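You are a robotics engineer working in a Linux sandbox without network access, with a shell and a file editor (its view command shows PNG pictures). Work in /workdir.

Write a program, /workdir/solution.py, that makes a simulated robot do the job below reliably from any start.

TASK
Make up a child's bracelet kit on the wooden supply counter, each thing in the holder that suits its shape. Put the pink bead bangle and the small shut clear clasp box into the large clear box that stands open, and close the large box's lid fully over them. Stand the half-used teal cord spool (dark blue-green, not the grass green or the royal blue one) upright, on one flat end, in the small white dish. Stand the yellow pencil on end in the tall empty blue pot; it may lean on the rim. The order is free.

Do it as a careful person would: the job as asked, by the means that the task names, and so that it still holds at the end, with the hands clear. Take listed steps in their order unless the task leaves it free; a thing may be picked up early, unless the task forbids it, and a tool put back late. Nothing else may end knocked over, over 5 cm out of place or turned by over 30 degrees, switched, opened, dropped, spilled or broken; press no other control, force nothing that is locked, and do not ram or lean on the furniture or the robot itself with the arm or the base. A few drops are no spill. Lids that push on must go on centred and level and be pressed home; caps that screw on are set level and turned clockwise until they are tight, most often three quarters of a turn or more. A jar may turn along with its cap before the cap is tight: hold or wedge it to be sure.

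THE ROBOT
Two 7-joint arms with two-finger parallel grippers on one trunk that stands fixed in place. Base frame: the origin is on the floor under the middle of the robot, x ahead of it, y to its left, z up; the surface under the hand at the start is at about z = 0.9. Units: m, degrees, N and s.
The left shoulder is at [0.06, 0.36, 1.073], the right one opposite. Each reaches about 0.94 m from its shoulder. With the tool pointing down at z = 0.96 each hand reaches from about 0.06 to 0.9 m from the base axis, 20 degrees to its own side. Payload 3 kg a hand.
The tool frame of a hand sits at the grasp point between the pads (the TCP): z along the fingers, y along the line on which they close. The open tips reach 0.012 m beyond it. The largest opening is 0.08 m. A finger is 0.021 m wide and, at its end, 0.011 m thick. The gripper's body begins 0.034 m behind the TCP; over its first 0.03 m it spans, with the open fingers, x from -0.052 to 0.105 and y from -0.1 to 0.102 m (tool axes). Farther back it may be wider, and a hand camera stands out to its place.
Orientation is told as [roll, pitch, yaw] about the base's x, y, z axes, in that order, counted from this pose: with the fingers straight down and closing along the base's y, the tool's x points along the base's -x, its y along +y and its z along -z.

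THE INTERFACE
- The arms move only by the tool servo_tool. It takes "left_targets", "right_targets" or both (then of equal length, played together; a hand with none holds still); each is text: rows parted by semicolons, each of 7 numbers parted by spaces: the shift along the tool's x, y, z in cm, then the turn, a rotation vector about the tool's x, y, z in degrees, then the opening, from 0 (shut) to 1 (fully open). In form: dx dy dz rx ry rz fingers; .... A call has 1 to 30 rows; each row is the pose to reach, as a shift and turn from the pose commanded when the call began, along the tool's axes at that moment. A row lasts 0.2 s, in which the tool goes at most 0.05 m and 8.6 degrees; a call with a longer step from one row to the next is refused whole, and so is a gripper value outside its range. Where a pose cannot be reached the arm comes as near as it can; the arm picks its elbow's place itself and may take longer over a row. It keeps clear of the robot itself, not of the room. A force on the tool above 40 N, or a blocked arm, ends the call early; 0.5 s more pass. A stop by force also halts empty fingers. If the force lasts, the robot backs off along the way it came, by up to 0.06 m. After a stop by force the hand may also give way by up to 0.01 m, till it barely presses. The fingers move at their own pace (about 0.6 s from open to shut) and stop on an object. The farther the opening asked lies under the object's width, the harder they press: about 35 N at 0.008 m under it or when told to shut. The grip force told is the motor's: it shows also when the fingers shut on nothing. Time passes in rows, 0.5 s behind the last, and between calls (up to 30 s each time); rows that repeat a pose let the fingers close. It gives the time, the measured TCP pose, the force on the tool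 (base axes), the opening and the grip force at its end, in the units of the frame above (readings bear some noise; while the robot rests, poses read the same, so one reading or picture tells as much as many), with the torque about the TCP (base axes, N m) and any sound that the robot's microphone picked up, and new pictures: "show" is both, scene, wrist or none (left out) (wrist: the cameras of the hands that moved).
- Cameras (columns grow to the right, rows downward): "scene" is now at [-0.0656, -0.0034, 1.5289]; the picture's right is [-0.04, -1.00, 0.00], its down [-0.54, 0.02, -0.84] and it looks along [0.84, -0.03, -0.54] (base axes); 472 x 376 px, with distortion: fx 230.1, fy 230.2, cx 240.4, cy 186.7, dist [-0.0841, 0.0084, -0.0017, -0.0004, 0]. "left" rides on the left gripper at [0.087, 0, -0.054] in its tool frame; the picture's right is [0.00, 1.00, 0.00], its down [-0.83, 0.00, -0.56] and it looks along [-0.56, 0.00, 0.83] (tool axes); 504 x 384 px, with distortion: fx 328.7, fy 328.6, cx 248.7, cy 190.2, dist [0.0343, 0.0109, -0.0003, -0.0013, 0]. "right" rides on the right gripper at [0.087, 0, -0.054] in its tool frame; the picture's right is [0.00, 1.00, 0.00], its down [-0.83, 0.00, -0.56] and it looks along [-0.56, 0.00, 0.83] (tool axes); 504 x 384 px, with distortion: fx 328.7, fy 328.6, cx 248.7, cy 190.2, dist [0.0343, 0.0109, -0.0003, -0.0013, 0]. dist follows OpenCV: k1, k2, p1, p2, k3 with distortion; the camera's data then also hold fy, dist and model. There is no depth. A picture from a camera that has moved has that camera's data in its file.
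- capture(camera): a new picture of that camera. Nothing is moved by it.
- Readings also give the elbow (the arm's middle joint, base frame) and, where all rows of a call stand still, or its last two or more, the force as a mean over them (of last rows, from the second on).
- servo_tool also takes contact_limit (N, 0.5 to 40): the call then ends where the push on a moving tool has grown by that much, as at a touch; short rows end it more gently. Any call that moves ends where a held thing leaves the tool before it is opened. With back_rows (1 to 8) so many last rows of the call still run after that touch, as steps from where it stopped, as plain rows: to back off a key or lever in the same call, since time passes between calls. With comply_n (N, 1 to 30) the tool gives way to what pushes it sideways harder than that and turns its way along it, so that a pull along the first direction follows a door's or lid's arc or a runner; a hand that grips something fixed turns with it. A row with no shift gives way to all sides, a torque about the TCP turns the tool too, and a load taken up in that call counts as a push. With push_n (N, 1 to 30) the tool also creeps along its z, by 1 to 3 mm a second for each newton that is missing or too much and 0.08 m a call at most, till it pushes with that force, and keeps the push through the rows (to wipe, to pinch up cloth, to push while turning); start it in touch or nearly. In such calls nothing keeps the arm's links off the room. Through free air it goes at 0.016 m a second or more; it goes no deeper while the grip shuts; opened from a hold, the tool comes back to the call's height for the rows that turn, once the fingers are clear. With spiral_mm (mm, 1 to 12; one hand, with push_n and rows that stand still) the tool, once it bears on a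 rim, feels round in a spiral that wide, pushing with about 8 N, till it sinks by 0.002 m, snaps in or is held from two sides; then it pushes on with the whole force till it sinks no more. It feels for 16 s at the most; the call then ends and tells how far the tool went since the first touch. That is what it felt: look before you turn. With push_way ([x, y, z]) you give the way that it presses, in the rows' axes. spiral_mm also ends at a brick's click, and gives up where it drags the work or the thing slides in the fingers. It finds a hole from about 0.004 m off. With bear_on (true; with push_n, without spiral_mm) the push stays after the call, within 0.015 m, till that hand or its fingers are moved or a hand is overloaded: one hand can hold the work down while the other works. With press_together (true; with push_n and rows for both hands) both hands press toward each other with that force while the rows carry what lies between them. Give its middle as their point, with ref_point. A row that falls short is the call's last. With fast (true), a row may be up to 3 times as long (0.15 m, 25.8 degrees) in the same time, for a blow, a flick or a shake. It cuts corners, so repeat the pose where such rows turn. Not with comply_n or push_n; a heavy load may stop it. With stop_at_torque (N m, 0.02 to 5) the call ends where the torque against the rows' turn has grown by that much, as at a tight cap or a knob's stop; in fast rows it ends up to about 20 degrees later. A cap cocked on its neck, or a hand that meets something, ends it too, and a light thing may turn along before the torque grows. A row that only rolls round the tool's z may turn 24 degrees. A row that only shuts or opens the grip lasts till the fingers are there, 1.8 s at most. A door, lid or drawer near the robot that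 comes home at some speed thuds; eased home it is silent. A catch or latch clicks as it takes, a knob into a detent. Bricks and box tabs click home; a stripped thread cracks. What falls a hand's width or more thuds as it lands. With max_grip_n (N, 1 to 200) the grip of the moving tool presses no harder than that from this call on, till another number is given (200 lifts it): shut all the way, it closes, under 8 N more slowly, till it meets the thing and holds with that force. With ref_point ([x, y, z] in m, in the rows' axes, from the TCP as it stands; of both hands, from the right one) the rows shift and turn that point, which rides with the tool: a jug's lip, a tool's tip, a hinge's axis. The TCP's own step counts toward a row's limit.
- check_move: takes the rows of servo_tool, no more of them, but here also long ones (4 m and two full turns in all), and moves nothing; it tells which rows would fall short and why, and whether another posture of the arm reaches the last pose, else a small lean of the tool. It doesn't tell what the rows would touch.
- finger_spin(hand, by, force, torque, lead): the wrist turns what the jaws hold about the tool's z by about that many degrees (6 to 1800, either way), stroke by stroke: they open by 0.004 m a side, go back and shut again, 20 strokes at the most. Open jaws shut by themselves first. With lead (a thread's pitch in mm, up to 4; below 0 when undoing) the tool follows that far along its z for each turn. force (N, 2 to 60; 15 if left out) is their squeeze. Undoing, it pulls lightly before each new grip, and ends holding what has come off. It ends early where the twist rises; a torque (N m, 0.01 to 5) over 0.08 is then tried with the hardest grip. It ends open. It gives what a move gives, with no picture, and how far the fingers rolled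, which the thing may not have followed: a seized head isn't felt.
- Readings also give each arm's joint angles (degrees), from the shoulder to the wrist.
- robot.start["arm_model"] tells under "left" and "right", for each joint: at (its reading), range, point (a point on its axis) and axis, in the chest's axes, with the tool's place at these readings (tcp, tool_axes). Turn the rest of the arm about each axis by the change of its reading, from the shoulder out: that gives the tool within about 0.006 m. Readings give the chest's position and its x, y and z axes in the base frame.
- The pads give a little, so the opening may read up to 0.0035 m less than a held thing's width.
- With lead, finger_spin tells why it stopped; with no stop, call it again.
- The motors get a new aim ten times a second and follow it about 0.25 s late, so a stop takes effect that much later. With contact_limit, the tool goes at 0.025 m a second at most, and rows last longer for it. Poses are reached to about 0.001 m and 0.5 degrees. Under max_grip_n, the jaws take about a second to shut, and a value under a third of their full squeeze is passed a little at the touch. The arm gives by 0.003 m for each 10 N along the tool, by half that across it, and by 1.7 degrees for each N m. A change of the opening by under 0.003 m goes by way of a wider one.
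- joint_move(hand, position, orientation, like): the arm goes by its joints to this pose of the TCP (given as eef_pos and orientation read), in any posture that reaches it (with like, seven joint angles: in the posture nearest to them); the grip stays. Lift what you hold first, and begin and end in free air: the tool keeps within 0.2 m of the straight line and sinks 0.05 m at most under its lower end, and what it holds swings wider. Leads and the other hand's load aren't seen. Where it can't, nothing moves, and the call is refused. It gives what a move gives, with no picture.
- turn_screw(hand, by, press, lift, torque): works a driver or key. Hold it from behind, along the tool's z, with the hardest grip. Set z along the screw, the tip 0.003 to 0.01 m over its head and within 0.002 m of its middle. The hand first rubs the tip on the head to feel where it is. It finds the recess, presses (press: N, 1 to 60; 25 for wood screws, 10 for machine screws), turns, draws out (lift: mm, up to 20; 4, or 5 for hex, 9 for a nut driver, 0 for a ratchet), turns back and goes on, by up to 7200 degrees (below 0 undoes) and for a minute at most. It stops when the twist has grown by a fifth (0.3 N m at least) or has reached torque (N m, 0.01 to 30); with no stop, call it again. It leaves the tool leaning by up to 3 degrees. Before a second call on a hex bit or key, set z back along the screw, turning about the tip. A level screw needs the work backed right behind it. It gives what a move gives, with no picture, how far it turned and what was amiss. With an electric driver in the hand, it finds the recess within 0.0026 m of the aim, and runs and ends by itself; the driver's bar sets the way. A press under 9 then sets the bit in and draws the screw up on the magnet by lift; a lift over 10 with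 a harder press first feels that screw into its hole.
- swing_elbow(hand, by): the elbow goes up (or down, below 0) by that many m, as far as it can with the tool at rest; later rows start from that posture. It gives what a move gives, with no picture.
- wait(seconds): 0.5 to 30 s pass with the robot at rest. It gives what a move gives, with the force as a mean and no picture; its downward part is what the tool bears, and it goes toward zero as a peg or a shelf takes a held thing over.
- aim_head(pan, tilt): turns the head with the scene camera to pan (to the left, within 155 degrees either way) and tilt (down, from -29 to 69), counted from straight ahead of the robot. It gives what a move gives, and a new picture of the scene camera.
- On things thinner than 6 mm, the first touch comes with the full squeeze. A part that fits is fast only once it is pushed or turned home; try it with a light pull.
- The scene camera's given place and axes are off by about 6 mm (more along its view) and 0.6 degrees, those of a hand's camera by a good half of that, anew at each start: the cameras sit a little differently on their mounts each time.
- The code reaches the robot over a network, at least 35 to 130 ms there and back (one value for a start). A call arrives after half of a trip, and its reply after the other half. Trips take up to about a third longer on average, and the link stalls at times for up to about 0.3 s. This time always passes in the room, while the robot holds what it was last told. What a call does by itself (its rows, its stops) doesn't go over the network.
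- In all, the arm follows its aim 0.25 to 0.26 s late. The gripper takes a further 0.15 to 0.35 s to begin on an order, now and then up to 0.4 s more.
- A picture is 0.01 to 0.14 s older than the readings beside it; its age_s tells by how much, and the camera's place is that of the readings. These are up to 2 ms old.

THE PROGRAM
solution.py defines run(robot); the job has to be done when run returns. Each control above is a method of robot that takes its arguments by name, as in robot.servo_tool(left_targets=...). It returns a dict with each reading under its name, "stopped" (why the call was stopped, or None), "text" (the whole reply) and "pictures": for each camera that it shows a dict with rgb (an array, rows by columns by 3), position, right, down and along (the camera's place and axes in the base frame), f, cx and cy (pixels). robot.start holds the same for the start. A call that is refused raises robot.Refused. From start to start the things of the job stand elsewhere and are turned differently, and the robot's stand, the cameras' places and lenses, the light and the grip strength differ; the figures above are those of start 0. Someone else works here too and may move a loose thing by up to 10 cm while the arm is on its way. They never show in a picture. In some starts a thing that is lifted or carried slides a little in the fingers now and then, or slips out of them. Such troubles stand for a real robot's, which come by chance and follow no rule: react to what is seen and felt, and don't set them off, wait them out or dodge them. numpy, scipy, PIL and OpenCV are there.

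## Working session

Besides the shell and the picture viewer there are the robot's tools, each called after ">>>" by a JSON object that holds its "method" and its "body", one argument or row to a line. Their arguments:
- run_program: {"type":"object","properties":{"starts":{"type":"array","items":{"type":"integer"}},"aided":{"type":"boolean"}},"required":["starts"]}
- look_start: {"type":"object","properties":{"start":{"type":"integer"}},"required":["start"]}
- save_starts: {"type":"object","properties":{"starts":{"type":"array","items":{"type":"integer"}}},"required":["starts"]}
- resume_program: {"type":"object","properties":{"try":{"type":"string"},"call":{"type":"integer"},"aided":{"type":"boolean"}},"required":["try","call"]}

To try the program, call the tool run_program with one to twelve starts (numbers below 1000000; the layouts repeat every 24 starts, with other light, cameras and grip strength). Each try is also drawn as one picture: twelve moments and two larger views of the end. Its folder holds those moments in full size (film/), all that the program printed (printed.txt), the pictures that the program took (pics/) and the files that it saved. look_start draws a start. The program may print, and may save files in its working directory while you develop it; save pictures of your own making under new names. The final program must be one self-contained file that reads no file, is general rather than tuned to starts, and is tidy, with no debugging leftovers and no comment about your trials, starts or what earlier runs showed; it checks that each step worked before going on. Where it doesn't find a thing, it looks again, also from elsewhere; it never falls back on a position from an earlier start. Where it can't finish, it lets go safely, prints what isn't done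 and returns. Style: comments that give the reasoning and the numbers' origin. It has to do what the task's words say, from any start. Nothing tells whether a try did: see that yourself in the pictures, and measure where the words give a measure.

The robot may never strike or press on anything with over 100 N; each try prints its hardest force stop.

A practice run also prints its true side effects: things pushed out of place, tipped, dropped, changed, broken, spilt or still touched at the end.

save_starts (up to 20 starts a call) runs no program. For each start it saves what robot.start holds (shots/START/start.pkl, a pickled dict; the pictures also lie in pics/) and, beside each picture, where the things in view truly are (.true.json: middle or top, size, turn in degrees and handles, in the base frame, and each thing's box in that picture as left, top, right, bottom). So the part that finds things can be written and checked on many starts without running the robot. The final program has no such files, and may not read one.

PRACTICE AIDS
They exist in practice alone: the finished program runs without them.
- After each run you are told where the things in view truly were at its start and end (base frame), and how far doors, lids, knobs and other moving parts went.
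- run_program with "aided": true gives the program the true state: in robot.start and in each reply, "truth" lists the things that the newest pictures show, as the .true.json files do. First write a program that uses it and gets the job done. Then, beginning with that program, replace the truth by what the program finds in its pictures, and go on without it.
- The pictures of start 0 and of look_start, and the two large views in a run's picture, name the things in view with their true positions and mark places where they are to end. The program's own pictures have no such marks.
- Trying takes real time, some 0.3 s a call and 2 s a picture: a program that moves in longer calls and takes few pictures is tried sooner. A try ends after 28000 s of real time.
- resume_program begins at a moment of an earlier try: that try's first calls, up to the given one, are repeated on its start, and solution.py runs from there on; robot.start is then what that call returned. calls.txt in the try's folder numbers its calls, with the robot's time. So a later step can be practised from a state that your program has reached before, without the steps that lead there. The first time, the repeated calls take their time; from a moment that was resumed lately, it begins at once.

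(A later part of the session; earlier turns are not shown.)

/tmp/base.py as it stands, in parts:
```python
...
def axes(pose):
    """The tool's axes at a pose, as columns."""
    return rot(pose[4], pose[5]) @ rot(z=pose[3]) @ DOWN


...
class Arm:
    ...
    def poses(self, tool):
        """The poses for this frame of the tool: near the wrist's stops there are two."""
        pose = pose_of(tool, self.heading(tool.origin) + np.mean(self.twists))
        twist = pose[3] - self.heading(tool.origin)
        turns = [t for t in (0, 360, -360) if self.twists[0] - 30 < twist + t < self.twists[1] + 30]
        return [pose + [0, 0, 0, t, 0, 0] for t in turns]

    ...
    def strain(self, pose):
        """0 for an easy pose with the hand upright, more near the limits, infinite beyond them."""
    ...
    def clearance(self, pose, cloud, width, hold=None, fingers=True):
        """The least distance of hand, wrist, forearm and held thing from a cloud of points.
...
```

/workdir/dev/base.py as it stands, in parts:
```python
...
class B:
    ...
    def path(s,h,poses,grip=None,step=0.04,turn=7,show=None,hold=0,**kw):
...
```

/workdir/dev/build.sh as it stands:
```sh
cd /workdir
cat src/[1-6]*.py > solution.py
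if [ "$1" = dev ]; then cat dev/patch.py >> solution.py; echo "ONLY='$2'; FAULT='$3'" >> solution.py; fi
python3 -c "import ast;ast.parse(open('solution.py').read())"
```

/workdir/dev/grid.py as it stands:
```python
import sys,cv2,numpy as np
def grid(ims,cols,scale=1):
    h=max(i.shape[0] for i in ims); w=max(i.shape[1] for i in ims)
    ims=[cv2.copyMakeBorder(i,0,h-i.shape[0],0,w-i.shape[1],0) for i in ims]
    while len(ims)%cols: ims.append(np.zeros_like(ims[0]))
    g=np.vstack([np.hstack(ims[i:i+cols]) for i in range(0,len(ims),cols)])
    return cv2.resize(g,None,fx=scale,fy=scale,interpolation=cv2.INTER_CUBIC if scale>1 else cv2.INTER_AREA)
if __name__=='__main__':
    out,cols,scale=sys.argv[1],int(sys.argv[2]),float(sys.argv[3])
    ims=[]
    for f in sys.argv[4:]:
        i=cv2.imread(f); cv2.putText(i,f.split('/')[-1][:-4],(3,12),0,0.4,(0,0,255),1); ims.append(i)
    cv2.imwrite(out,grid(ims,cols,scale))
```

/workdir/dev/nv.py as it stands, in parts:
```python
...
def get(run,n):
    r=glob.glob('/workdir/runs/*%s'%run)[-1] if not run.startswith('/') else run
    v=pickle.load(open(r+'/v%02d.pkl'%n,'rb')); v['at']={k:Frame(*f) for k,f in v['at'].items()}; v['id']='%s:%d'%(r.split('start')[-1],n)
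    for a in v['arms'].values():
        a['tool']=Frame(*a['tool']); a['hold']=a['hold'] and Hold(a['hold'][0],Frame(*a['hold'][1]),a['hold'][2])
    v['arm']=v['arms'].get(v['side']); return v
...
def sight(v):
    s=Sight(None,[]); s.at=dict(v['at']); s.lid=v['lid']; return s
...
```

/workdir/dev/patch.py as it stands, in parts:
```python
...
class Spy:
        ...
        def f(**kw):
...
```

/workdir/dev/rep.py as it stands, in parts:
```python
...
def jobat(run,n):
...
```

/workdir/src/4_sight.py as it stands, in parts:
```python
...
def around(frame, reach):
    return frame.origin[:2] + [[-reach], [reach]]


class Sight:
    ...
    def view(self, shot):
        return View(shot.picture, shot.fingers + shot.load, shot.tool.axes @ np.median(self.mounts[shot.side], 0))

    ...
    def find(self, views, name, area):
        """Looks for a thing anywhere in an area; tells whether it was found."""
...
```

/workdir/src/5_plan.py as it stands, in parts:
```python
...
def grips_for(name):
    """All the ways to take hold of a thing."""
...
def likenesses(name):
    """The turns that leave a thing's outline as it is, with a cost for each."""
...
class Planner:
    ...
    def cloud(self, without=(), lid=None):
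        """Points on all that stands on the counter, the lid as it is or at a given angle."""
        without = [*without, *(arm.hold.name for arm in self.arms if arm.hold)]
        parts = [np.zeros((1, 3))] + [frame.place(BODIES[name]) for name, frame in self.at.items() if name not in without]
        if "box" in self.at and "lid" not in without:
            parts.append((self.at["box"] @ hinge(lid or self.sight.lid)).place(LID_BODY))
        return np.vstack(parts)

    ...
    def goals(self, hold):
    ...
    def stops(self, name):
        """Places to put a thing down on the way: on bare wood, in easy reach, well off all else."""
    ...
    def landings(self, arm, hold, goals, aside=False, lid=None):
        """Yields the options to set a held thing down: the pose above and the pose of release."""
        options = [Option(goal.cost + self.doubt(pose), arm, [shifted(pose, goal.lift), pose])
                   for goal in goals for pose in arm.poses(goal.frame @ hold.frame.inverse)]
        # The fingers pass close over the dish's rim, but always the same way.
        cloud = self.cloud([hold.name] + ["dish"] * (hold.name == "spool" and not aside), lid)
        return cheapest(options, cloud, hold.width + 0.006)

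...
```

>>> {"method": "run_program", "body": {
  "starts": [133,134,137,143],
  "aided": true
}}

```text
start 133: the program ran to its end; ended at 144 s after 69 calls; force stops 0; side effects: none; picture: runs/028_start133/film.png
truly, at the start (base frame, m): bead bangle middle [0.51, -0.146, 0.904], turned 75.0 degrees; card box middle [0.738, -0.177, 0.918], turned -84.0 degrees; clasp box middle [0.571, -0.33, 0.904], turned -46.0 degrees; card box lid middle [0.806, -0.17, 0.991], turned to 100.1 degrees (shut 0.0, open 170.0); half-used cord spool middle [0.669, 0.102, 0.923], turned 169.0 degrees; sorting dish middle [0.528, 0.136, 0.916], turned -151.0 degrees; pencil middle [0.523, 0.298, 0.904], turned -101.0 degrees; spare tool pot middle [0.698, 0.252, 0.955], turned -68.0 degrees; clasp box lid middle [0.571, -0.33, 0.912], turned to -0.0 degrees (shut 0.0, open 170.0); lobster clasp middle [0.596, -0.339, 0.903], turned -59.0 degrees; lobster clasp middle [0.587, -0.347, 0.903], turned 126.0 degrees; spray bottle trigger middle [0.864, -0.304, 1.125], turned to -0.0 degrees (shut 0.0, open 20.0); lobster clasp middle [0.58, -0.355, 0.903], turned -38.0 degrees
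truly, at the end (base frame, m): bead bangle middle [0.51, -0.146, 0.904], turned 75.0 degrees; card box middle [0.738, -0.177, 0.918], turned -84.0 degrees; clasp box middle [0.571, -0.33, 0.904], turned -46.0 degrees; card box lid middle [0.806, -0.17, 0.991], turned to 100.1 degrees (shut 0.0, open 170.0); half-used cord spool middle [0.526, 0.138, 0.927], turned 171.0 degrees; sorting dish middle [0.528, 0.136, 0.916], turned -151.0 degrees; pencil middle [0.728, 0.286, 0.987], turned -127.0 degrees; spare tool pot middle [0.698, 0.252, 0.955], turned -68.0 degrees; clasp box lid middle [0.571, -0.33, 0.912], turned to -0.0 degrees (shut 0.0, open 170.0)
truly, parts that move: card box lid turns from 0 (shut) to 170 (open) degrees: 100.1 at the start, 100.1 to 100.1 on the way, 100.1 at the end; clasp box lid turns from 0 (shut) to 170 (open) degrees: -0 at the start, -0 to -0 on the way, -0 at the end; spray bottle trigger turns from 0 (shut) to 20 (open) degrees: -0 at the start, -0 to -0 on the way, -0 at the end; top supply unit drawer slides from 0 (shut) to 475 (open) mm: 0 at the start, 0 to 0 on the way, 0 at the end; second supply unit drawer slides from 0 (shut) to 475 (open) mm: 0 at the start, 0 to 0 on the way, 0 at the end; dial turns from 0 (shut) to 355 (open) degrees: 0 at the start, 0 to 0 on the way, 0 at the end
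The spool slipped out of the fingers.
The kit is made up.

start 134: the program ran to its end; ended at 150 s after 70 calls; force stops 0; side effects: spool half tipped; picture: runs/028_start134/film.png
truly, at the start (base frame, m): bead bangle middle [0.693, -0.423, 0.904], turned 10.0 degrees; card box middle [0.627, -0.069, 0.918], turned -178.0 degrees; clasp box middle [0.602, -0.33, 0.904], turned -97.0 degrees; card box lid middle [0.63, -0.137, 0.991], turned to 100.1 degrees (shut 0.0, open 170.0); half-used cord spool middle [0.714, 0.15, 0.923], turned -32.0 degrees; sorting dish middle [0.807, 0.028, 0.916], turned -1.0 degrees; pencil middle [0.524, 0.171, 0.904], turned -78.0 degrees; spare tool pot middle [0.733, 0.335, 0.955], turned 18.0 degrees; spray bottle trigger middle [0.864, -0.304, 1.125], turned to -0.0 degrees (shut 0.0, open 20.0); clasp box lid middle [0.602, -0.33, 0.912], turned to -0.0 degrees (shut 0.0, open 170.0); lobster clasp middle [0.588, -0.352, 0.903], turned -89.0 degrees; lobster clasp middle [0.599, -0.353, 0.903], turned 75.0 degrees; lobster clasp middle [0.61, -0.355, 0.903], turned -112.0 degrees; spray bottle middle [0.87, -0.34, 1.035], turned -80.0 degrees; microfibre cloth middle [0.607, -0.582, 0.903]
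truly, at the end (base frame, m): bead bangle middle [0.693, -0.423, 0.904], turned 10.0 degrees; card box middle [0.627, -0.069, 0.918], turned -178.0 degrees; clasp box middle [0.602, -0.33, 0.904], turned -97.0 degrees; card box lid middle [0.63, -0.137, 0.991], turned to 100.1 degrees (shut 0.0, open 170.0); half-used cord spool middle [0.811, 0.026, 0.937], turned -66.0 degrees; sorting dish middle [0.805, 0.027, 0.916], turned -1.0 degrees; pencil middle [0.686, 0.337, 0.988], turned 178.0 degrees; spare tool pot middle [0.733, 0.335, 0.955], turned 18.0 degrees; clasp box lid middle [0.602, -0.33, 0.912], turned to -0.0 degrees (shut 0.0, open 170.0)
truly, parts that move: card box lid turns from 0 (shut) to 170 (open) degrees: 100.1 at the start, 100.1 to 100.1 on the way, 100.1 at the end; spray bottle trigger turns from 0 (shut) to 20 (open) degrees: -0 at the start, -0 to -0 on the way, -0 at the end; clasp box lid turns from 0 (shut) to 170 (open) degrees: -0 at the start, -0 to -0 on the way, -0 at the end; top supply unit drawer slides from 0 (shut) to 475 (open) mm: 0 at the start, 0 to 0 on the way, 0 at the end; second supply unit drawer slides from 0 (shut) to 475 (open) mm: 0 at the start, 0 to 0 on the way, 0 at the end; dial turns from 0 (shut) to 355 (open) degrees: 0 at the start, 0 to 0 on the way, 0 at the end
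The spool slipped out of the fingers.
Not done: the spool does not stand in the dish.

start 137: the program ran to its end; ended at 153 s after 70 calls; force stops 0; side effects: none; picture: runs/028_start137/film.png
truly, at the start (base frame, m): bead bangle middle [0.582, -0.201, 0.904], turned 150.0 degrees; card box middle [0.522, 0.017, 0.918], turned -15.0 degrees; clasp box middle [0.535, -0.346, 0.904], turned -147.0 degrees; card box lid middle [0.54, 0.083, 0.991], turned to 100.1 degrees (shut 0.0, open 170.0); half-used cord spool middle [0.716, 0.098, 0.923], turned -34.0 degrees; sorting dish middle [0.845, -0.018, 0.916], turned 74.0 degrees; pencil middle [0.472, 0.235, 0.904], turned 108.0 degrees; spare tool pot middle [0.641, 0.379, 0.955], turned -26.0 degrees; spray bottle trigger middle [0.814, -0.254, 1.125], turned to -0.0 degrees (shut 0.0, open 20.0); clasp box lid middle [0.535, -0.346, 0.912], turned to -0.0 degrees (shut 0.0, open 170.0); lobster clasp middle [0.509, -0.35, 0.903], turned -138.0 degrees; lobster clasp middle [0.521, -0.368, 0.903], turned -162.0 degrees; bead jar lid middle [0.8, 0.26, 0.994], turned -90.0 degrees
truly, at the end (base frame, m): bead bangle middle [0.582, -0.201, 0.904], turned 150.0 degrees; card box middle [0.522, 0.017, 0.918], turned -15.0 degrees; clasp box middle [0.535, -0.346, 0.904], turned -147.0 degrees; card box lid middle [0.54, 0.083, 0.991], turned to 100.1 degrees (shut 0.0, open 170.0); half-used cord spool middle [0.839, -0.018, 0.927], turned -1.0 degrees; sorting dish middle [0.845, -0.018, 0.916], turned 74.0 degrees; pencil middle [0.673, 0.411, 0.988], turned 43.0 degrees; spare tool pot middle [0.641, 0.379, 0.955], turned -26.0 degrees; clasp box lid middle [0.535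, -0.346, 0.912], turned to -0.0 degrees (shut 0.0, open 170.0); microfibre cloth middle [0.557, -0.532, 0.903]
truly, parts that move: card box lid turns from 0 (shut) to 170 (open) degrees: 100.1 at the start, 100.1 to 100.1 on the way, 100.1 at the end; spray bottle trigger turns from 0 (shut) to 20 (open) degrees: -0 at the start, -0 to -0 on the way, -0 at the end; clasp box lid turns from 0 (shut) to 170 (open) degrees: -0 at the start, -0 to -0 on the way, -0 at the end; top supply unit drawer slides from 0 (shut) to 475 (open) mm: 0 at the start, 0 to 0 on the way, 0 at the end; second supply unit drawer slides from 0 (shut) to 475 (open) mm: 0 at the start, 0 to 0 on the way, 0 at the end; dial turns from 0 (shut) to 355 (open) degrees: 0 at the start, 0 to 0 on the way, 0 at the end
The spool slipped out of the fingers.
The kit is made up.

start 143: the program ran to its end; ended at 158 s after 71 calls; force stops 0; side effects: none; picture: runs/028_start143/film.png
truly, at the start (base frame, m): bead bangle middle [0.516, -0.321, 0.904], turned -87.0 degrees; card box middle [0.547, -0.15, 0.918], turned -83.0 degrees; clasp box middle [0.747, -0.554, 0.904], turned -79.0 degrees; card box lid middle [0.615, -0.142, 0.991], turned to 100.1 degrees (shut 0.0, open 170.0); half-used cord spool middle [0.777, 0.028, 0.923], turned -152.0 degrees; sorting dish middle [0.804, -0.101, 0.916], turned 67.0 degrees; pencil middle [0.54, 0.014, 0.904], turned -139.0 degrees; spare tool pot middle [0.676, 0.205, 0.955], turned -120.0 degrees; bead jar lid middle [0.85, 0.16, 0.994], turned -90.0 degrees; bead jar middle [0.85, 0.16, 0.949], turned -90.0 degrees; microfibre cloth middle [0.607, -0.632, 0.903]; clasp box lid middle [0.747, -0.554, 0.912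], turned to -0.0 degrees (shut 0.0, open 170.0); bead tub middle [0.875, 0.275, 0.92], turned -90.0 degrees; spray bottle middle [0.87, -0.39, 1.035], turned -80.0 degrees
truly, at the end (base frame, m): bead bangle middle [0.516, -0.321, 0.904], turned -87.0 degrees; card box middle [0.547, -0.15, 0.918], turned -83.0 degrees; clasp box middle [0.747, -0.554, 0.904], turned -79.0 degrees; card box lid middle [0.615, -0.142, 0.991], turned to 100.1 degrees (shut 0.0, open 170.0); half-used cord spool middle [0.806, -0.106, 0.927], turned -155.0 degrees; sorting dish middle [0.804, -0.101, 0.916], turned 67.0 degrees; pencil middle [0.709, 0.237, 0.987], turned -130.0 degrees; spare tool pot middle [0.676, 0.205, 0.955], turned -120.0 degrees
truly, parts that move: card box lid turns from 0 (shut) to 170 (open) degrees: 100.1 at the start, 100.1 to 100.1 on the way, 100.1 at the end; clasp box lid turns from 0 (shut) to 170 (open) degrees: -0 at the start, -0 to -0 on the way, -0 at the end; spray bottle trigger turns from 0 (shut) to 20 (open) degrees: -0 at the start, -0 to -0 on the way, -0 at the end; top supply unit drawer slides from 0 (shut) to 475 (open) mm: 0 at the start, 0 to 0 on the way, 0 at the end; second supply unit drawer slides from 0 (shut) to 475 (open) mm: 0 at the start, 0 to 0 on the way, 0 at the end; dial turns from 0 (shut) to 355 (open) degrees: 0 at the start, 0 to 0 on the way, 0 at the end
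The spool slipped out of the fingers.
The kit is made up.
```

```bash
cd /workdir; sed -n '/FAULT/,$p' runs/028_start134/log.txt | cut -c1-170 | head -40; sed -n '/FAULT/,$p' runs/028_start137/log.txt | cut -c1-170 | head -8; OMP_NUM_THREADS=1 python3 dev/nv.py 028_start134 "range(11,15)" 2
```

```text
 31  73   FAULT spool dish
 35  82   still_holds -> SLIP at [  0.79    0.025   1.011 -24.214  -5.096 -10.866] 
 35  82   seek spool
 40  86     find -> v11 spool True 0.56(0.92) 0.67(0.92) 1.03(0.95) err -3 4 °0 tilt 90/52 
 40  86    track -> v11 spool True  err -3 4 °0 tilt 90/52 
 40  86   choose -> spool NOPLAN 
 40  86  bring -> !! spool NOT DONE 
 41  86   choose -> pencil left  [  0.533   0.113   0.916 -77.776  23.456   5.081] 
 43  94   track -> v12 pencil True 1.03(0.83) err -0 -1 °1 tilt 0/0 
 45  96   track -> v13 pencil True 1.04(0.83) err -0 -0 °0 tilt 0/0 
 47 102    feel -> True left 5.2 mm 
 50 107   take -> True w 0.0060 
 54 115   read_hold -> v14 1.08(0.97) slide [0. 0. 0.] turn [0. 0. 0.] err 0 0 °-0 tilt 88/91 
 54 115   track -> v14 pot True 1.05(0.95) err -2 1 °0 tilt 0/0 
 56 117   land [  0.675   0.348   1.047 -87.125 -66.158 -17.158] 
 57 123    feel -> False left 0.2 mm 
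 58 129    feel -> True left 16.7 mm 
 59 129    track -> v15 pot True 1.04(0.93) err -2 1 °0 tilt 0/0 
 62 134   land -> True 
 62 134   seek pencil
 65 137     find -> v16 pencil False 0.63(0.97) 1.10(0.97) LOST 
 65 137    track -> v16 pencil False  LOST 
 68 141     find -> v17 pencil False 0.76(0.97) 1.08(0.97) LOST 
 68 141    track -> v17 pencil False  LOST 
 68 141     find -> v17 pencil True 0.70(1.00) 1.10(0.97) 1.08(0.97) 1.06(1.00) err -2 -3 °-42 tilt 80/93 
 68 141    track -> v17 pencil True  err -2 -3 °-42 tilt 80/93 
 68 141   choose -> spool NOPLAN 
 68 141  bring -> !! spool NOT DONE 
 70 150  END cpu 43
 31  74   FAULT spool dish
 35  83   still_holds -> SLIP at [  0.831  -0.001   1.004 108.173 -39.96  -12.833] 
 35  83   seek spool
 40  89    track -> v11 spool True 0.90(0.94) err 6 -0 °0 tilt 0/0 
 41  89   choose -> pencil left  [  0.454   0.291   0.916 107.703 -22.863  -7.298] 
 44 101   track -> v12 pencil True 1.07(0.83) err 1 2 °0 tilt 0/0 
 46 102   track -> v13 pencil True 1.07(0.83) err 1 1 °0 tilt 0/0 
 48 109    feel -> True left 4.6 mm 
```

View /workdir/dev/g.png

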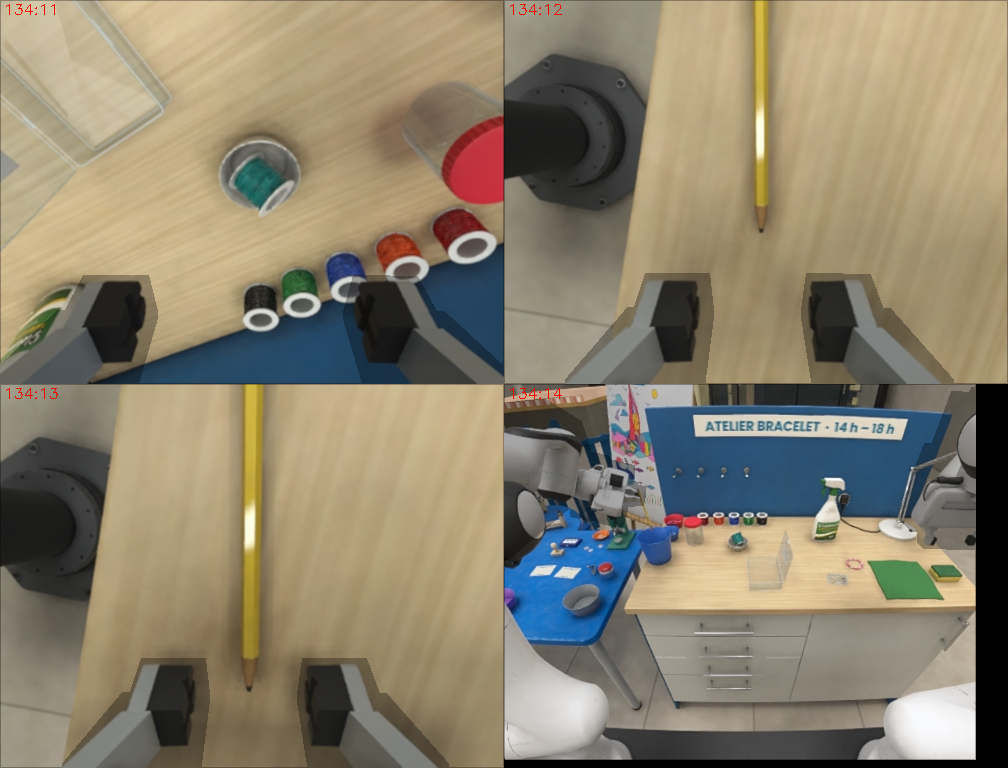

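```bash
cd /workdir; grep -H "slipped" runs/0[012][0-9]*/printed.txt | grep -v "028_" | sed 's/runs.//;s/.printed.txt//' ; ls -d runs/0[012]*_start* | wc -l; grep -H "SLIP" runs/0[012]*/log.txt | grep -v 028_ | cut -c1-150; grep -H "read_hold" runs/0[12]*/log.txt | grep -v "slide .0. 0. 0.. turn .0. 0. 0" | cut -c1-170
```

```text
011_start32:The clasp slipped out of the fingers.
011_start32:The clasp slipped out of the fingers.
015_start57:The pencil slipped out of the fingers.
016_start77:The pencil slipped out of the fingers.
016_start81:The pencil slipped out of the fingers.
016_start81:The pencil slipped out of the fingers.
020_start113:The bangle slipped out of the fingers.
024_start113:The bangle slipped out of the fingers.
86
runs/015_start57/log.txt:146 292   still_holds -> SLIP at [  0.567   0.07    1.112 -89.778  -6.589  -6.447] 
runs/016_start77/log.txt: 38  77   still_holds -> SLIP at [  0.51    0.18    1.074  21.461  -4.444 -10.155] 
runs/016_start81/log.txt: 32  70   still_holds -> SLIP at [  0.55    0.068   0.952 -91.896 -12.214  -9.112] 
runs/016_start81/log.txt: 48  91    still_holds -> SLIP at [  0.561   0.061   0.951 -94.164  24.016  -2.031] 
runs/020_start113/log.txt: 68 156   still_holds -> SLIP at [ 0.519 -0.001  0.993 73.65   0.096 -0.028] 
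runs/024_start113/log.txt: 62 147   still_holds -> SLIP at [ 0.555 -0.078  0.991 75.     0.035 -0.061] 
runs/014_start48/log.txt: 33  78   read_hold -> v11 1.26(0.95) slide [-0.  2.  5.] turn [-0.  3. -0.] err 2 -1 °1 tilt 3/3 
runs/014_start48/log.txt: 65 140   read_hold -> v17 1.10(0.95) slide [-9. -0.  8.] turn [ 3. -7. -2.] err -1 -8 °0 tilt 8/0 
runs/014_start48/log.txt:100 202   read_hold -> v23 1.09(0.94) slide [-10.  -2.   3.] turn [2. 7. 3.] err 3 9 °0 tilt 7/1 
runs/014_start61/log.txt: 32  76   read_hold -> v11 1.27(0.94) slide [1. 1. 0.] turn [ 1.  0. -0.] err -1 1 °-0 tilt 1/1 
runs/014_start61/log.txt: 62 126   read_hold -> v17 1.10(0.95) slide [-2.  1.  3.] turn [3. 1. 2.] err 3 -1 °0 tilt 3/0 
runs/014_start61/log.txt: 96 187   read_hold -> v23 1.13(0.88) slide [-6.  0.  2.] turn [ 0. -6.  4.] err 3 4 °0 tilt 6/0 
runs/015_start49/log.txt:131 254   read_hold -> v29 1.05(0.97) slide [  8.  -4. -15.] turn [ 4. 16. -2.] err -3 -3 °6 tilt 76/73 
runs/015_start49/log.txt:134 256   read_hold -> v30 1.13(0.97) slide [  8.  -4. -15.] turn [ 4. 16. -2.] err -2 -4 °-11 tilt 88/88 
runs/015_start57/log.txt: 34  74   read_hold -> v11 1.29(0.94) slide [-3. -1.  2.] turn [0. 2. 0.] err 1 -0 °-0 tilt 2/3 
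runs/015_start57/log.txt: 56 124   read_hold -> v15 1.24(0.95) slide [-0. -0.  5.] turn [0. 5. 0.] err 1 0 °-0 tilt 5/4 
runs/016_start73/log.txt: 33  69   read_hold -> v11 0.88(0.95) slide [  9.   4. -18.] turn [-0. 19.  4.] err 3 -1 °-5 tilt 68/68 
runs/016_start73/log.txt: 37  77   read_hold -> v12 1.05(0.97) slide [  9.   4. -18.] turn [-0. 19.  4.] err 3 1 °-3 tilt 0/3 
runs/016_start74/log.txt: 73 154   read_hold -> v19 1.07(0.96) slide [-9. -5. 10.] turn [  4. -12.  -3.] err 5 4 °5 tilt 13/140 
runs/016_start74/log.txt: 76 156   read_hold -> v20 0.71(0.97) slide [-9. -5. 10.] turn [  4. -12.  -3.] err 5 3 °4 tilt 0/143 
runs/016_start80/log.txt: 34  71   read_hold -> v11 1.13(0.92) slide [ 4. -5. -7.] turn [ 3.  8. -4.] err 5 2 °12 tilt 80/71 
runs/016_start80/log.txt: 37  74   read_hold -> v12 0.00(0.00) slide [ 4. -5. -7.] turn [ 3.  8. -4.] err 7 1 °7 tilt 87/86 
runs/016_start81/log.txt: 64 115   read_hold -> v17 1.20(0.97) slide [  9.   5. -20.] turn [-2. 21.  4.] err 6 -0 °-5 tilt 68/83 
runs/016_start81/log.txt: 68 122   read_hold -> v18 0.00(0.00) slide [  9.   5. -20.] turn [-2. 21.  4.] err -0 -6 °-5 tilt 0/34 
runs/017_start101/log.txt: 32  78   read_hold -> v11 1.26(0.96) slide [1. 1. 5.] turn [-0.  1. -1.] err -0 1 °1 tilt 1/1 
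runs/017_start96/log.txt: 33  76   read_hold -> v11 1.24(0.96) slide [0. 1. 8.] turn [-1.  4.  1.] err 2 -0 °-1 tilt 5/4 
runs/017_start97/log.txt:141 299   read_hold -> v32 1.02(0.97) slide [  8.  -4. -17.] turn [ 1. 18. -4.] err -4 -1 °12 tilt 74/72 
runs/017_start97/log.txt:144 305   read_hold -> v33 1.12(0.95) slide [  8.  -4. -17.] turn [ 1. 18. -4.] err -2 -5 °10 tilt 88/89 
runs/019_start102/log.txt:100 226   read_hold -> v23 1.02(0.76) slide [ 3. -2.  0.] turn [ 2.  5. -2.] err 2 2 °0 tilt 5/0 
runs/019_start104/log.txt:119 256   read_hold -> v27 1.00(0.85) slide [  9.  -3. -18.] turn [-0. 19. -4.] err 4 -2 °8 tilt 79/79 
runs/020_start104/log.txt:140 283   read_hold -> v33 0.94(0.96) slide [-1. -3.  1.] turn [-1. -1. -4.] !! err 9 10 °-5 tilt 84/92 
runs/021_start132/log.txt:123 286   read_hold -> v27 1.05(0.85) slide [16. -0. 16.] turn [ 1. 21. -0.] !! err 0 20 °3 tilt 80/79 
runs/021_start132/log.txt:126 289   read_hold -> v28 1.17(0.95) slide [4. 3. 5.] turn [-2.  6. -3.] err 4 2 °9 tilt 64/58 
runs/021_start132/log.txt:129 291   read_hold -> v29 1.21(0.90) slide [4. 3. 5.] turn [-2.  6. -3.] err 4 4 °13 tilt 79/73 
runs/024_start104/log.txt:119 248   read_hold -> v27 0.99(0.85) slide [  9.  -4. -21.] turn [ 2. 22. -3.] err 4 -6 °2 tilt 77/79 
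runs/024_start104/log.txt:123 254   read_hold -> v28 1.10(0.95) slide [  9.  -4. -21.] turn [ 2. 22. -3.] err 3 -6 °3 tilt 0/23 
```

```bash
cd /workdir; sh dev/build.sh dev spool spool:side
```

```text
(no output)
```

>>> {"method": "run_program", "body": {
  "starts": [135,136,138,139],
  "aided": true
}}

```text
start 135: the program ran to its end; ended at 89 s after 42 calls; force stops 0; side effects: spool half tipped; picture: runs/029_start135/film.png
truly, at the start (base frame, m): bead bangle middle [0.512, -0.414, 0.904], turned 53.0 degrees; card box middle [0.648, -0.232, 0.918], turned -131.0 degrees; clasp box middle [0.802, -0.538, 0.904], turned 29.0 degrees; card box lid middle [0.7, -0.277, 0.991], turned to 100.1 degrees (shut 0.0, open 170.0); half-used cord spool middle [0.622, -0.013, 0.923], turned 6.0 degrees; sorting dish middle [0.896, -0.007, 0.916], turned -101.0 degrees; pencil middle [0.533, 0.013, 0.904], turned 102.0 degrees; spare tool pot middle [0.723, 0.239, 0.955], turned -176.0 degrees; bead jar lid middle [0.85, 0.16, 0.994], turned -90.0 degrees; bead jar middle [0.85, 0.16, 0.949], turned -90.0 degrees; bead tub middle [0.875, 0.275, 0.92], turned -90.0 degrees; spray bottle trigger middle [0.864, -0.354, 1.125], turned to -0.0 degrees (shut 0.0, open 20.0)
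truly, at the end (base frame, m): bead bangle middle [0.512, -0.414, 0.904], turned 53.0 degrees; card box middle [0.648, -0.232, 0.918], turned -131.0 degrees; clasp box middle [0.802, -0.538, 0.904], turned 29.0 degrees; card box lid middle [0.7, -0.277, 0.991], turned to 100.1 degrees (shut 0.0, open 170.0); half-used cord spool middle [0.694, -0.026, 0.925], turned 53.0 degrees; sorting dish middle [0.896, -0.007, 0.916], turned -101.0 degrees; pencil middle [0.533, 0.013, 0.904], turned 102.0 degrees; spare tool pot middle [0.723, 0.239, 0.955], turned -176.0 degrees
truly, parts that move: card box lid turns from 0 (shut) to 170 (open) degrees: 100.1 at the start, 100.1 to 100.1 on the way, 100.1 at the end; spray bottle trigger turns from 0 (shut) to 20 (open) degrees: -0 at the start, -0 to -0 on the way, -0 at the end; clasp box lid turns from 0 (shut) to 170 (open) degrees: -0 at the start, -0 to -0 on the way, -0 at the end; top supply unit drawer slides from 0 (shut) to 475 (open) mm: 0 at the start, 0 to 0 on the way, 0 at the end; second supply unit drawer slides from 0 (shut) to 475 (open) mm: 0 at the start, 0 to 0 on the way, 0 at the end
The spool slipped out of the fingers.
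Not done: the spool does not stand in the dish.

start 136: the program ran to its end; ended at 121 s after 66 calls; force stops 0; side effects: none; picture: runs/029_start136/film.png
truly, at the start (base frame, m): bead bangle middle [0.577, -0.389, 0.904], turned 52.0 degrees; card box middle [0.587, -0.09, 0.918], turned -7.0 degrees; clasp box middle [0.796, -0.346, 0.904], turned 119.0 degrees; card box lid middle [0.595, -0.022, 0.991], turned to 100.1 degrees (shut 0.0, open 170.0); half-used cord spool middle [0.843, 0.126, 0.923], turned 4.0 degrees; sorting dish middle [0.798, -0.078, 0.916], turned -60.0 degrees; pencil middle [0.55, 0.096, 0.904], turned 111.0 degrees; spare tool pot middle [0.619, 0.292, 0.955], turned -153.0 degrees; bead jar lid middle [0.9, 0.21, 0.994], turned -90.0 degrees; clasp box lid middle [0.797, -0.346, 0.912], turned to -0.0 degrees (shut 0.0, open 170.0)
truly, at the end (base frame, m): bead bangle middle [0.577, -0.389, 0.904], turned 52.0 degrees; card box middle [0.587, -0.09, 0.918], turned -7.0 degrees; clasp box middle [0.796, -0.346, 0.904], turned 119.0 degrees; card box lid middle [0.595, -0.022, 0.991], turned to 100.1 degrees (shut 0.0, open 170.0); half-used cord spool middle [0.797, -0.079, 0.927], turned -82.0 degrees; sorting dish middle [0.798, -0.078, 0.916], turned -60.0 degrees; pencil middle [0.55, 0.096, 0.904], turned 111.0 degrees; spare tool pot middle [0.619, 0.292, 0.955], turned -153.0 degrees
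truly, parts that move: card box lid turns from 0 (shut) to 170 (open) degrees: 100.1 at the start, 100.1 to 100.1 on the way, 100.1 at the end; clasp box lid turns from 0 (shut) to 170 (open) degrees: -0 at the start, -0 to -0 on the way, -0 at the end; spray bottle trigger turns from 0 (shut) to 20 (open) degrees: -0 at the start, -0 to -0 on the way, -0 at the end; top supply unit drawer slides from 0 (shut) to 475 (open) mm: 0 at the start, 0 to 0 on the way, 0 at the end
The spool slipped out of the fingers.
The kit is made up.

start 138: the program ran to its end; ended at 119 s after 61 calls; force stops 0; side effects: none; picture: runs/029_start138/film.png
truly, at the start (base frame, m): bead bangle middle [0.701, -0.327, 0.904], turned -73.0 degrees; card box middle [0.564, -0.16, 0.918], turned -110.0 degrees; clasp box middle [0.746, -0.126, 0.904], turned 170.0 degrees; card box lid middle [0.628, -0.184, 0.991], turned to 100.1 degrees (shut 0.0, open 170.0); half-used cord spool middle [0.544, 0.009, 0.923], turned 117.0 degrees; sorting dish middle [0.725, 0.053, 0.916], turned 144.0 degrees; pencil middle [0.513, 0.361, 0.904], turned 83.0 degrees; spare tool pot middle [0.643, 0.288, 0.955], turned 15.0 degrees; spray bottle trigger middle [0.864, -0.254, 1.125], turned to -0.0 degrees (shut 0.0, open 20.0)
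truly, at the end (base frame, m): bead bangle middle [0.701, -0.327, 0.904], turned -73.0 degrees; card box middle [0.564, -0.16, 0.918], turned -110.0 degrees; card box lid middle [0.628, -0.184, 0.991], turned to 100.1 degrees (shut 0.0, open 170.0); half-used cord spool middle [0.726, 0.053, 0.927], turned 51.0 degrees; sorting dish middle [0.725, 0.053, 0.916], turned 144.0 degrees; pencil middle [0.513, 0.361, 0.904], turned 83.0 degrees; spare tool pot middle [0.643, 0.288, 0.955], turned 15.0 degrees
truly, parts that move: card box lid turns from 0 (shut) to 170 (open) degrees: 100.1 at the start, 100.1 to 100.1 on the way, 100.1 at the end; spray bottle trigger turns from 0 (shut) to 20 (open) degrees: -0 at the start, -0 to -0 on the way, -0 at the end; clasp box lid turns from 0 (shut) to 170 (open) degrees: -0 at the start, -0 to -0 on the way, -0 at the end; top supply unit drawer slides from 0 (shut) to 475 (open) mm: 0 at the start, 0 to 0 on the way, 0 at the end; second supply unit drawer slides from 0 (shut) to 475 (open) mm: 0 at the start, 0 to 0 on the way, 0 at the end
The spool slipped out of the fingers.
The kit is made up.

start 139: the program ran to its end; ended at 115 s after 60 calls; force stops 0; side effects: none; picture: runs/029_start139/film.png
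truly, at the start (base frame, m): bead bangle middle [0.542, -0.468, 0.904], turned -67.0 degrees; card box middle [0.574, -0.262, 0.918], turned -109.0 degrees; clasp box middle [0.721, -0.368, 0.904], turned -178.0 degrees; card box lid middle [0.639, -0.285, 0.991], turned to 100.1 degrees (shut 0.0, open 170.0); half-used cord spool middle [0.824, 0.072, 0.923], turned -63.0 degrees; sorting dish middle [0.721, -0.088, 0.916], turned 54.0 degrees; pencil middle [0.495, 0.104, 0.904], turned -97.0 degrees; spare tool pot middle [0.605, 0.25, 0.955], turned 88.0 degrees; spray bottle trigger middle [0.864, -0.354, 1.125], turned to -0.0 degrees (shut 0.0, open 20.0); clasp box lid middle [0.721, -0.367, 0.912], turned to -0.0 degrees (shut 0.0, open 170.0)
truly, at the end (base frame, m): bead bangle middle [0.542, -0.468, 0.904], turned -67.0 degrees; card box middle [0.574, -0.262, 0.918], turned -109.0 degrees; clasp box middle [0.721, -0.368, 0.904], turned -178.0 degrees; card box lid middle [0.639, -0.285, 0.991], turned to 100.1 degrees (shut 0.0, open 170.0); half-used cord spool middle [0.72, -0.089, 0.927], turned -166.0 degrees; sorting dish middle [0.721, -0.088, 0.916], turned 54.0 degrees; pencil middle [0.495, 0.104, 0.904], turned -97.0 degrees; spare tool pot middle [0.605, 0.25, 0.955], turned 88.0 degrees
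truly, parts that move: card box lid turns from 0 (shut) to 170 (open) degrees: 100.1 at the start, 100.1 to 100.1 on the way, 100.1 at the end; spray bottle trigger turns from 0 (shut) to 20 (open) degrees: -0 at the start, -0 to -0 on the way, -0 at the end; clasp box lid turns from 0 (shut) to 170 (open) degrees: -0 at the start, -0 to -0 on the way, -0 at the end; top supply unit drawer slides from 0 (shut) to 475 (open) mm: 0 at the start, 0 to 0 on the way, 0 at the end; second supply unit drawer slides from 0 (shut) to 475 (open) mm: 0 at the start, 0 to 0 on the way, 0 at the end
The spool slipped out of the fingers.
The kit is made up.
```

```bash
cd /workdir; for s in 135 136 138 139; do echo == $s; sed -n '/FAULT/,$p' runs/029_start$s/log.txt | cut -c1-150 | head -22; done
```

```text
== 135
 32  67   FAULT spool side
 36  76   still_holds -> SLIP at [  0.595  -0.017   1.016 153.423  11.894 -57.424] 
 36  76   seek spool
 41  81     find -> v11 spool True 0.15(0.92) 0.69(0.55) 1.14(0.95) err -3 0 °0 tilt 90/90 
 41  81    track -> v11 spool True  err -3 0 °0 tilt 90/90 
 41  81   choose -> spool NOPLAN 
 41  81  bring -> !! spool NOT DONE 
 41  81   choose -> spool NOPLAN 
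 41  81  bring -> !! spool NOT DONE 
 42  89  END cpu 25
== 136
 32  64   FAULT spool side
 36  73   still_holds -> SLIP at [  0.831   0.142   1.018   6.579 -36.625 -28.49 ] 
 36  73   seek spool
 41  77    track -> v11 spool True 1.16(0.94) err -1 -0 °0 tilt 0/0 
 42  77   choose -> spool left  [  0.841   0.105   0.944  15.      5.694 -21.25 ] 
 44  81   track -> v12 spool True 1.15(0.93) err 0 0 °0 tilt 0/0 
 46  83   track -> v13 spool True 1.11(0.93) err -1 -0 °0 tilt 0/0 
 48  88    feel -> False left 0.7 mm 
 50  93   take -> True w 0.0478 
 53  96   read_hold -> v14 1.06(0.94) slide [0. 0. 0.] turn [0. 0. 0.] err -1 1 °0 tilt 0/0 
 53  96   track -> v14 dish True 1.08(0.85) err -0 0 °0 tilt 0/0 
 56  99   read_hold -> v15 1.09(0.94) slide [0. 0. 0.] turn [0. 0. 0.] err -1 1 °0 tilt 0/1 
 56  99   track -> v15 dish True 1.09(0.85) err -1 0 °0 tilt 0/0 
 58 102   land [  0.797  -0.078   0.948 -48.    -16.349 -14.721] 
 60 109    feel -> True left 3.4 mm 
 64 114    track -> v16 dish True 1.00(0.86) err -0 1 °0 tilt 0/0 
 64 114    track -> v16 spool True 1.07(0.92) err 0 0 °0 tilt 0/0 
 64 114   land -> True 
 66 121  END cpu 27
== 138
 31  66   FAULT spool side
 35  76   still_holds -> SLIP at [  0.542   0.032   1.02   -0.128 -47.501  -0.221] 
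 35  76   seek spool
 40  80     find -> v11 spool True 0.18(0.82) 1.12(0.81) err -1 -0 °0 tilt 0/0 
 40  80    track -> v11 spool True  err -1 -0 °0 tilt 0/0 
 41  80   choose -> spool left  [ 0.506 -0.002  0.944 60.     0.     0.   ] 
 43  84   track -> v12 spool True 1.12(0.82) err -1 -1 °0 tilt 0/0 
 45  86   track -> v13 spool True 1.13(0.92) err -1 -2 °0 tilt 0/0 
 47  91    feel -> False left 0.3 mm 
 49  96   take -> True w 0.0476 
 52  99   read_hold -> v14 1.11(0.90) slide [0. 0. 0.] turn [0. 0. 0.] err -1 -2 °0 tilt 0/1 
 52  99   track -> v14 dish True 1.13(0.84) err -0 -1 °0 tilt 0/0 
 54 101   land [ 0.725  0.052  0.948 60.     0.     0.   ] 
 56 109    feel -> True left 3.9 mm 
 60 114    track -> v15 dish True 1.10(0.86) err -0 -2 °0 tilt 0/0 
 60 114    track -> v15 spool True 1.10(0.87) err 0 -2 °0 tilt 0/0 
 60 114   land -> True 
 61 119  END cpu 26
== 139
 30  64   FAULT spool side
 34  74   still_holds -> SLIP at [  0.815   0.064   1.027  30.093  11.028 -19.036] 
 34  74   seek spool
 39  77     find -> v11 spool True 0.73(0.93) 1.15(0.93) err -0 -1 °0 tilt 0/0 
 39  77    track -> v11 spool True  err -0 -1 °0 tilt 0/0 
 40  77   choose -> spool left  [  0.785   0.075   0.944  15.      3.106 -11.591] 
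 42  80   track -> v12 spool True 1.15(0.92) err -0 -1 °0 tilt 0/0 
 44  82   track -> v13 spool True 1.12(0.93) err -1 -1 °0 tilt 0/0 
 46  87    feel -> False left 0.5 mm 
 48  92   take -> True w 0.0481 
 51  95   read_hold -> v14 1.07(0.92) slide [0. 0. 0.] turn [0. 0. 0.] err 0 0 °0 tilt 0/0 
 51  95   track -> v14 dish True 1.11(0.84) err -0 0 °0 tilt 0/0 
 53  97   land [  0.721  -0.088   0.948 -12.     -2.495 -11.738] 
 55 105    feel -> True left 4.0 mm 
 59 110    track -> v15 dish True 1.08(0.86) err 0 0 °0 tilt 0/0 
 59 110    track -> v15 spool True 1.07(0.90) err -0 -0 °0 tilt 0/0 
 59 110   land -> True 
 60 115  END cpu 26
```

```bash
cd /workdir; cat dev/rep.py; cat > /tmp/s1.py <<'E'
import sys; sys.path.insert(0,'/workdir/dev')
from rep import *
J=jobat('029_start135',11); v=get('029_start135',11)
print(J.sight.find([view(v)],'spool',around(J.at['spool'],.13)),J.at['spool'])
P=J.planner; name='spool'; cloud=P.cloud([name])
frames=[(c,J.at[name]@t) for c,t in likenesses(name)]
for arm in J.arms:
  for g,pitch in zip(grips_for(name),(0, 12, -12, 22, -22, -32, -42, 45, -55)):
    tools=[f@g.hold.frame.inverse for c,f in frames]
    ps=[p for t in tools if t.axes[2,2]<-.5 for p in arm.poses(t)]
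    ok=[(p.round(2),round(arm.strain(p),2),round(arm.clearance(p,cloud,.08),3)) for p in ps]
    puts=list(itertools.islice(P.landings(arm,g.hold,P.goals(g.hold)),1))
    puts2=list(itertools.islice(P.landings(arm,g.hold,P.stops(name),True),1))
    print(arm.side,pitch,len(ps),[o[1:] for o in ok],len(puts),len(puts2))
E
OMP_NUM_THREADS=1 python3 /tmp/s1.py | cut -c1-330 | sed 's/np.float64//g'
```

```text
# rebuild a Job from a saved view
import sys; sys.path.insert(0,'/workdir/dev')
from offplan import *
import nv
def jobat(run,n):
    v=nv.get(run,n); s=int(v['id'].split(':')[0])%24
    j=job(s)
    for k,f in v['at'].items(): j.at[k]=Frame(*f)
    j.sight.lid=v['lid']
    for a in j.arms:
        a.aim=v['arms'][a.side]['aim'].copy(); h=v['arms'][a.side]['hold']; a.hold=h and Hold(h[0],Frame(*h[1]),h[2])
        a.reading=dict(a.reading); a.reading[a.side+'_grip_width']=v['arms'][a.side]['width']
    return jTraceback (most recent call last):
  File "/tmp/s1.py", line 3, in <module>
    J=jobat('029_start135',11); v=get('029_start135',11)
                                  ^^^
NameError: name 'get' is not defined. Did you mean: 'set'?
```

```bash
cd /workdir; sed -i "s/v=get(/v=nv.get(/; s/\[view(v)\]/[nv.view(v)]/" /tmp/s1.py; OMP_NUM_THREADS=1 python3 /tmp/s1.py | sed 's/np.float64//g' | cut -c1-250
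```

```text
True Frame(origin=array([ 0.673, -0.012,  0.924]), axes=array([[-0.   , -0.601,  0.799],
       [ 0.   , -0.799, -0.601],
       [ 1.   ,  0.   ,  0.   ]]))
right 0 0 [] 0 1
right 12 0 [] 0 1
right -12 0 [] 0 1
right 22 0 [] 0 1
right -22 0 [] 0 1
right -32 6 [(inf, (-0.048)), (inf, (-0.022)), (inf, (-0.004)), ((2.87), (-0.048)), ((1.66), (-0.004)), (inf, (-0.004))] 0 1
right -42 10 [(inf, (-0.031)), ((1.26), (-0.004)), ((0.91), (-0.015)), (inf, (-0.015)), (inf, (-0.004)), ((2.12), (-0.031)), ((0.96), (-0.004)), ((0.91), (-0.015)), (inf, (-0.015)), (inf, (-0.004))] 1 1
right 45 12 [(inf, (-0.015)), (inf, (-0.004)), (inf, (0.012)), ((0.95), (-0.004)), ((0.87), (-0.015)), ((1.0), (-0.036)), ((1.15), (-0.015)), ((0.78), (-0.004)), ((0.75), (0.017)), ((0.78), (-0.004)), ((0.87), (-0.015)), ((1.13), (-0.024))] 0 0
right -55 14 [((1.37), (-0.005)), ((0.63), (-0.004)), ((0.75), (-0.015)), ((0.91), (-0.024)), (inf, (-0.023)), (inf, (-0.015)), (inf, (-0.004)), ((0.92), (-0.005)), ((0.63), (-0.004)), ((0.75), (-0.015)), ((2.06), (-0.023)), (inf, (-0.023)), (inf, (-
left 0 0 [] 0 1
left 12 0 [] 0 1
left -12 0 [] 0 1
left 22 0 [] 0 1
left -22 0 [] 0 1
left -32 6 [(inf, (-0.048)), (inf, (-0.004)), (inf, (-0.004)), (inf, (-0.048)), ((1.92), (-0.004)), (inf, (-0.004))] 0 1
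left -42 10 [(inf, (-0.031)), (inf, (-0.004)), (inf, (-0.015)), (inf, (-0.015)), (inf, (-0.004)), (inf, (-0.031)), (inf, (-0.004)), ((1.49), (-0.015)), ((3.07), (-0.015)), (inf, (-0.004))] 1 1
left 45 12 [(inf, (-0.015)), (inf, (-0.004)), (inf, (0.012)), (inf, (-0.004)), (inf, (-0.015)), (inf, (-0.035)), ((1.8), (-0.015)), (inf, (-0.004)), (inf, (0.017)), (inf, (-0.004)), (inf, (-0.015)), (inf, (-0.024))] 0 0
left -55 14 [(inf, (-0.005)), (inf, (-0.004)), (inf, (-0.015)), (inf, (-0.024)), (inf, (-0.023)), (inf, (-0.015)), (inf, (-0.004)), (inf, (-0.005)), ((1.47), (-0.004)), ((1.09), (-0.015)), ((0.91), (-0.023)), ((1.15), (-0.023)), ((1.47), (-0.015)), (
```

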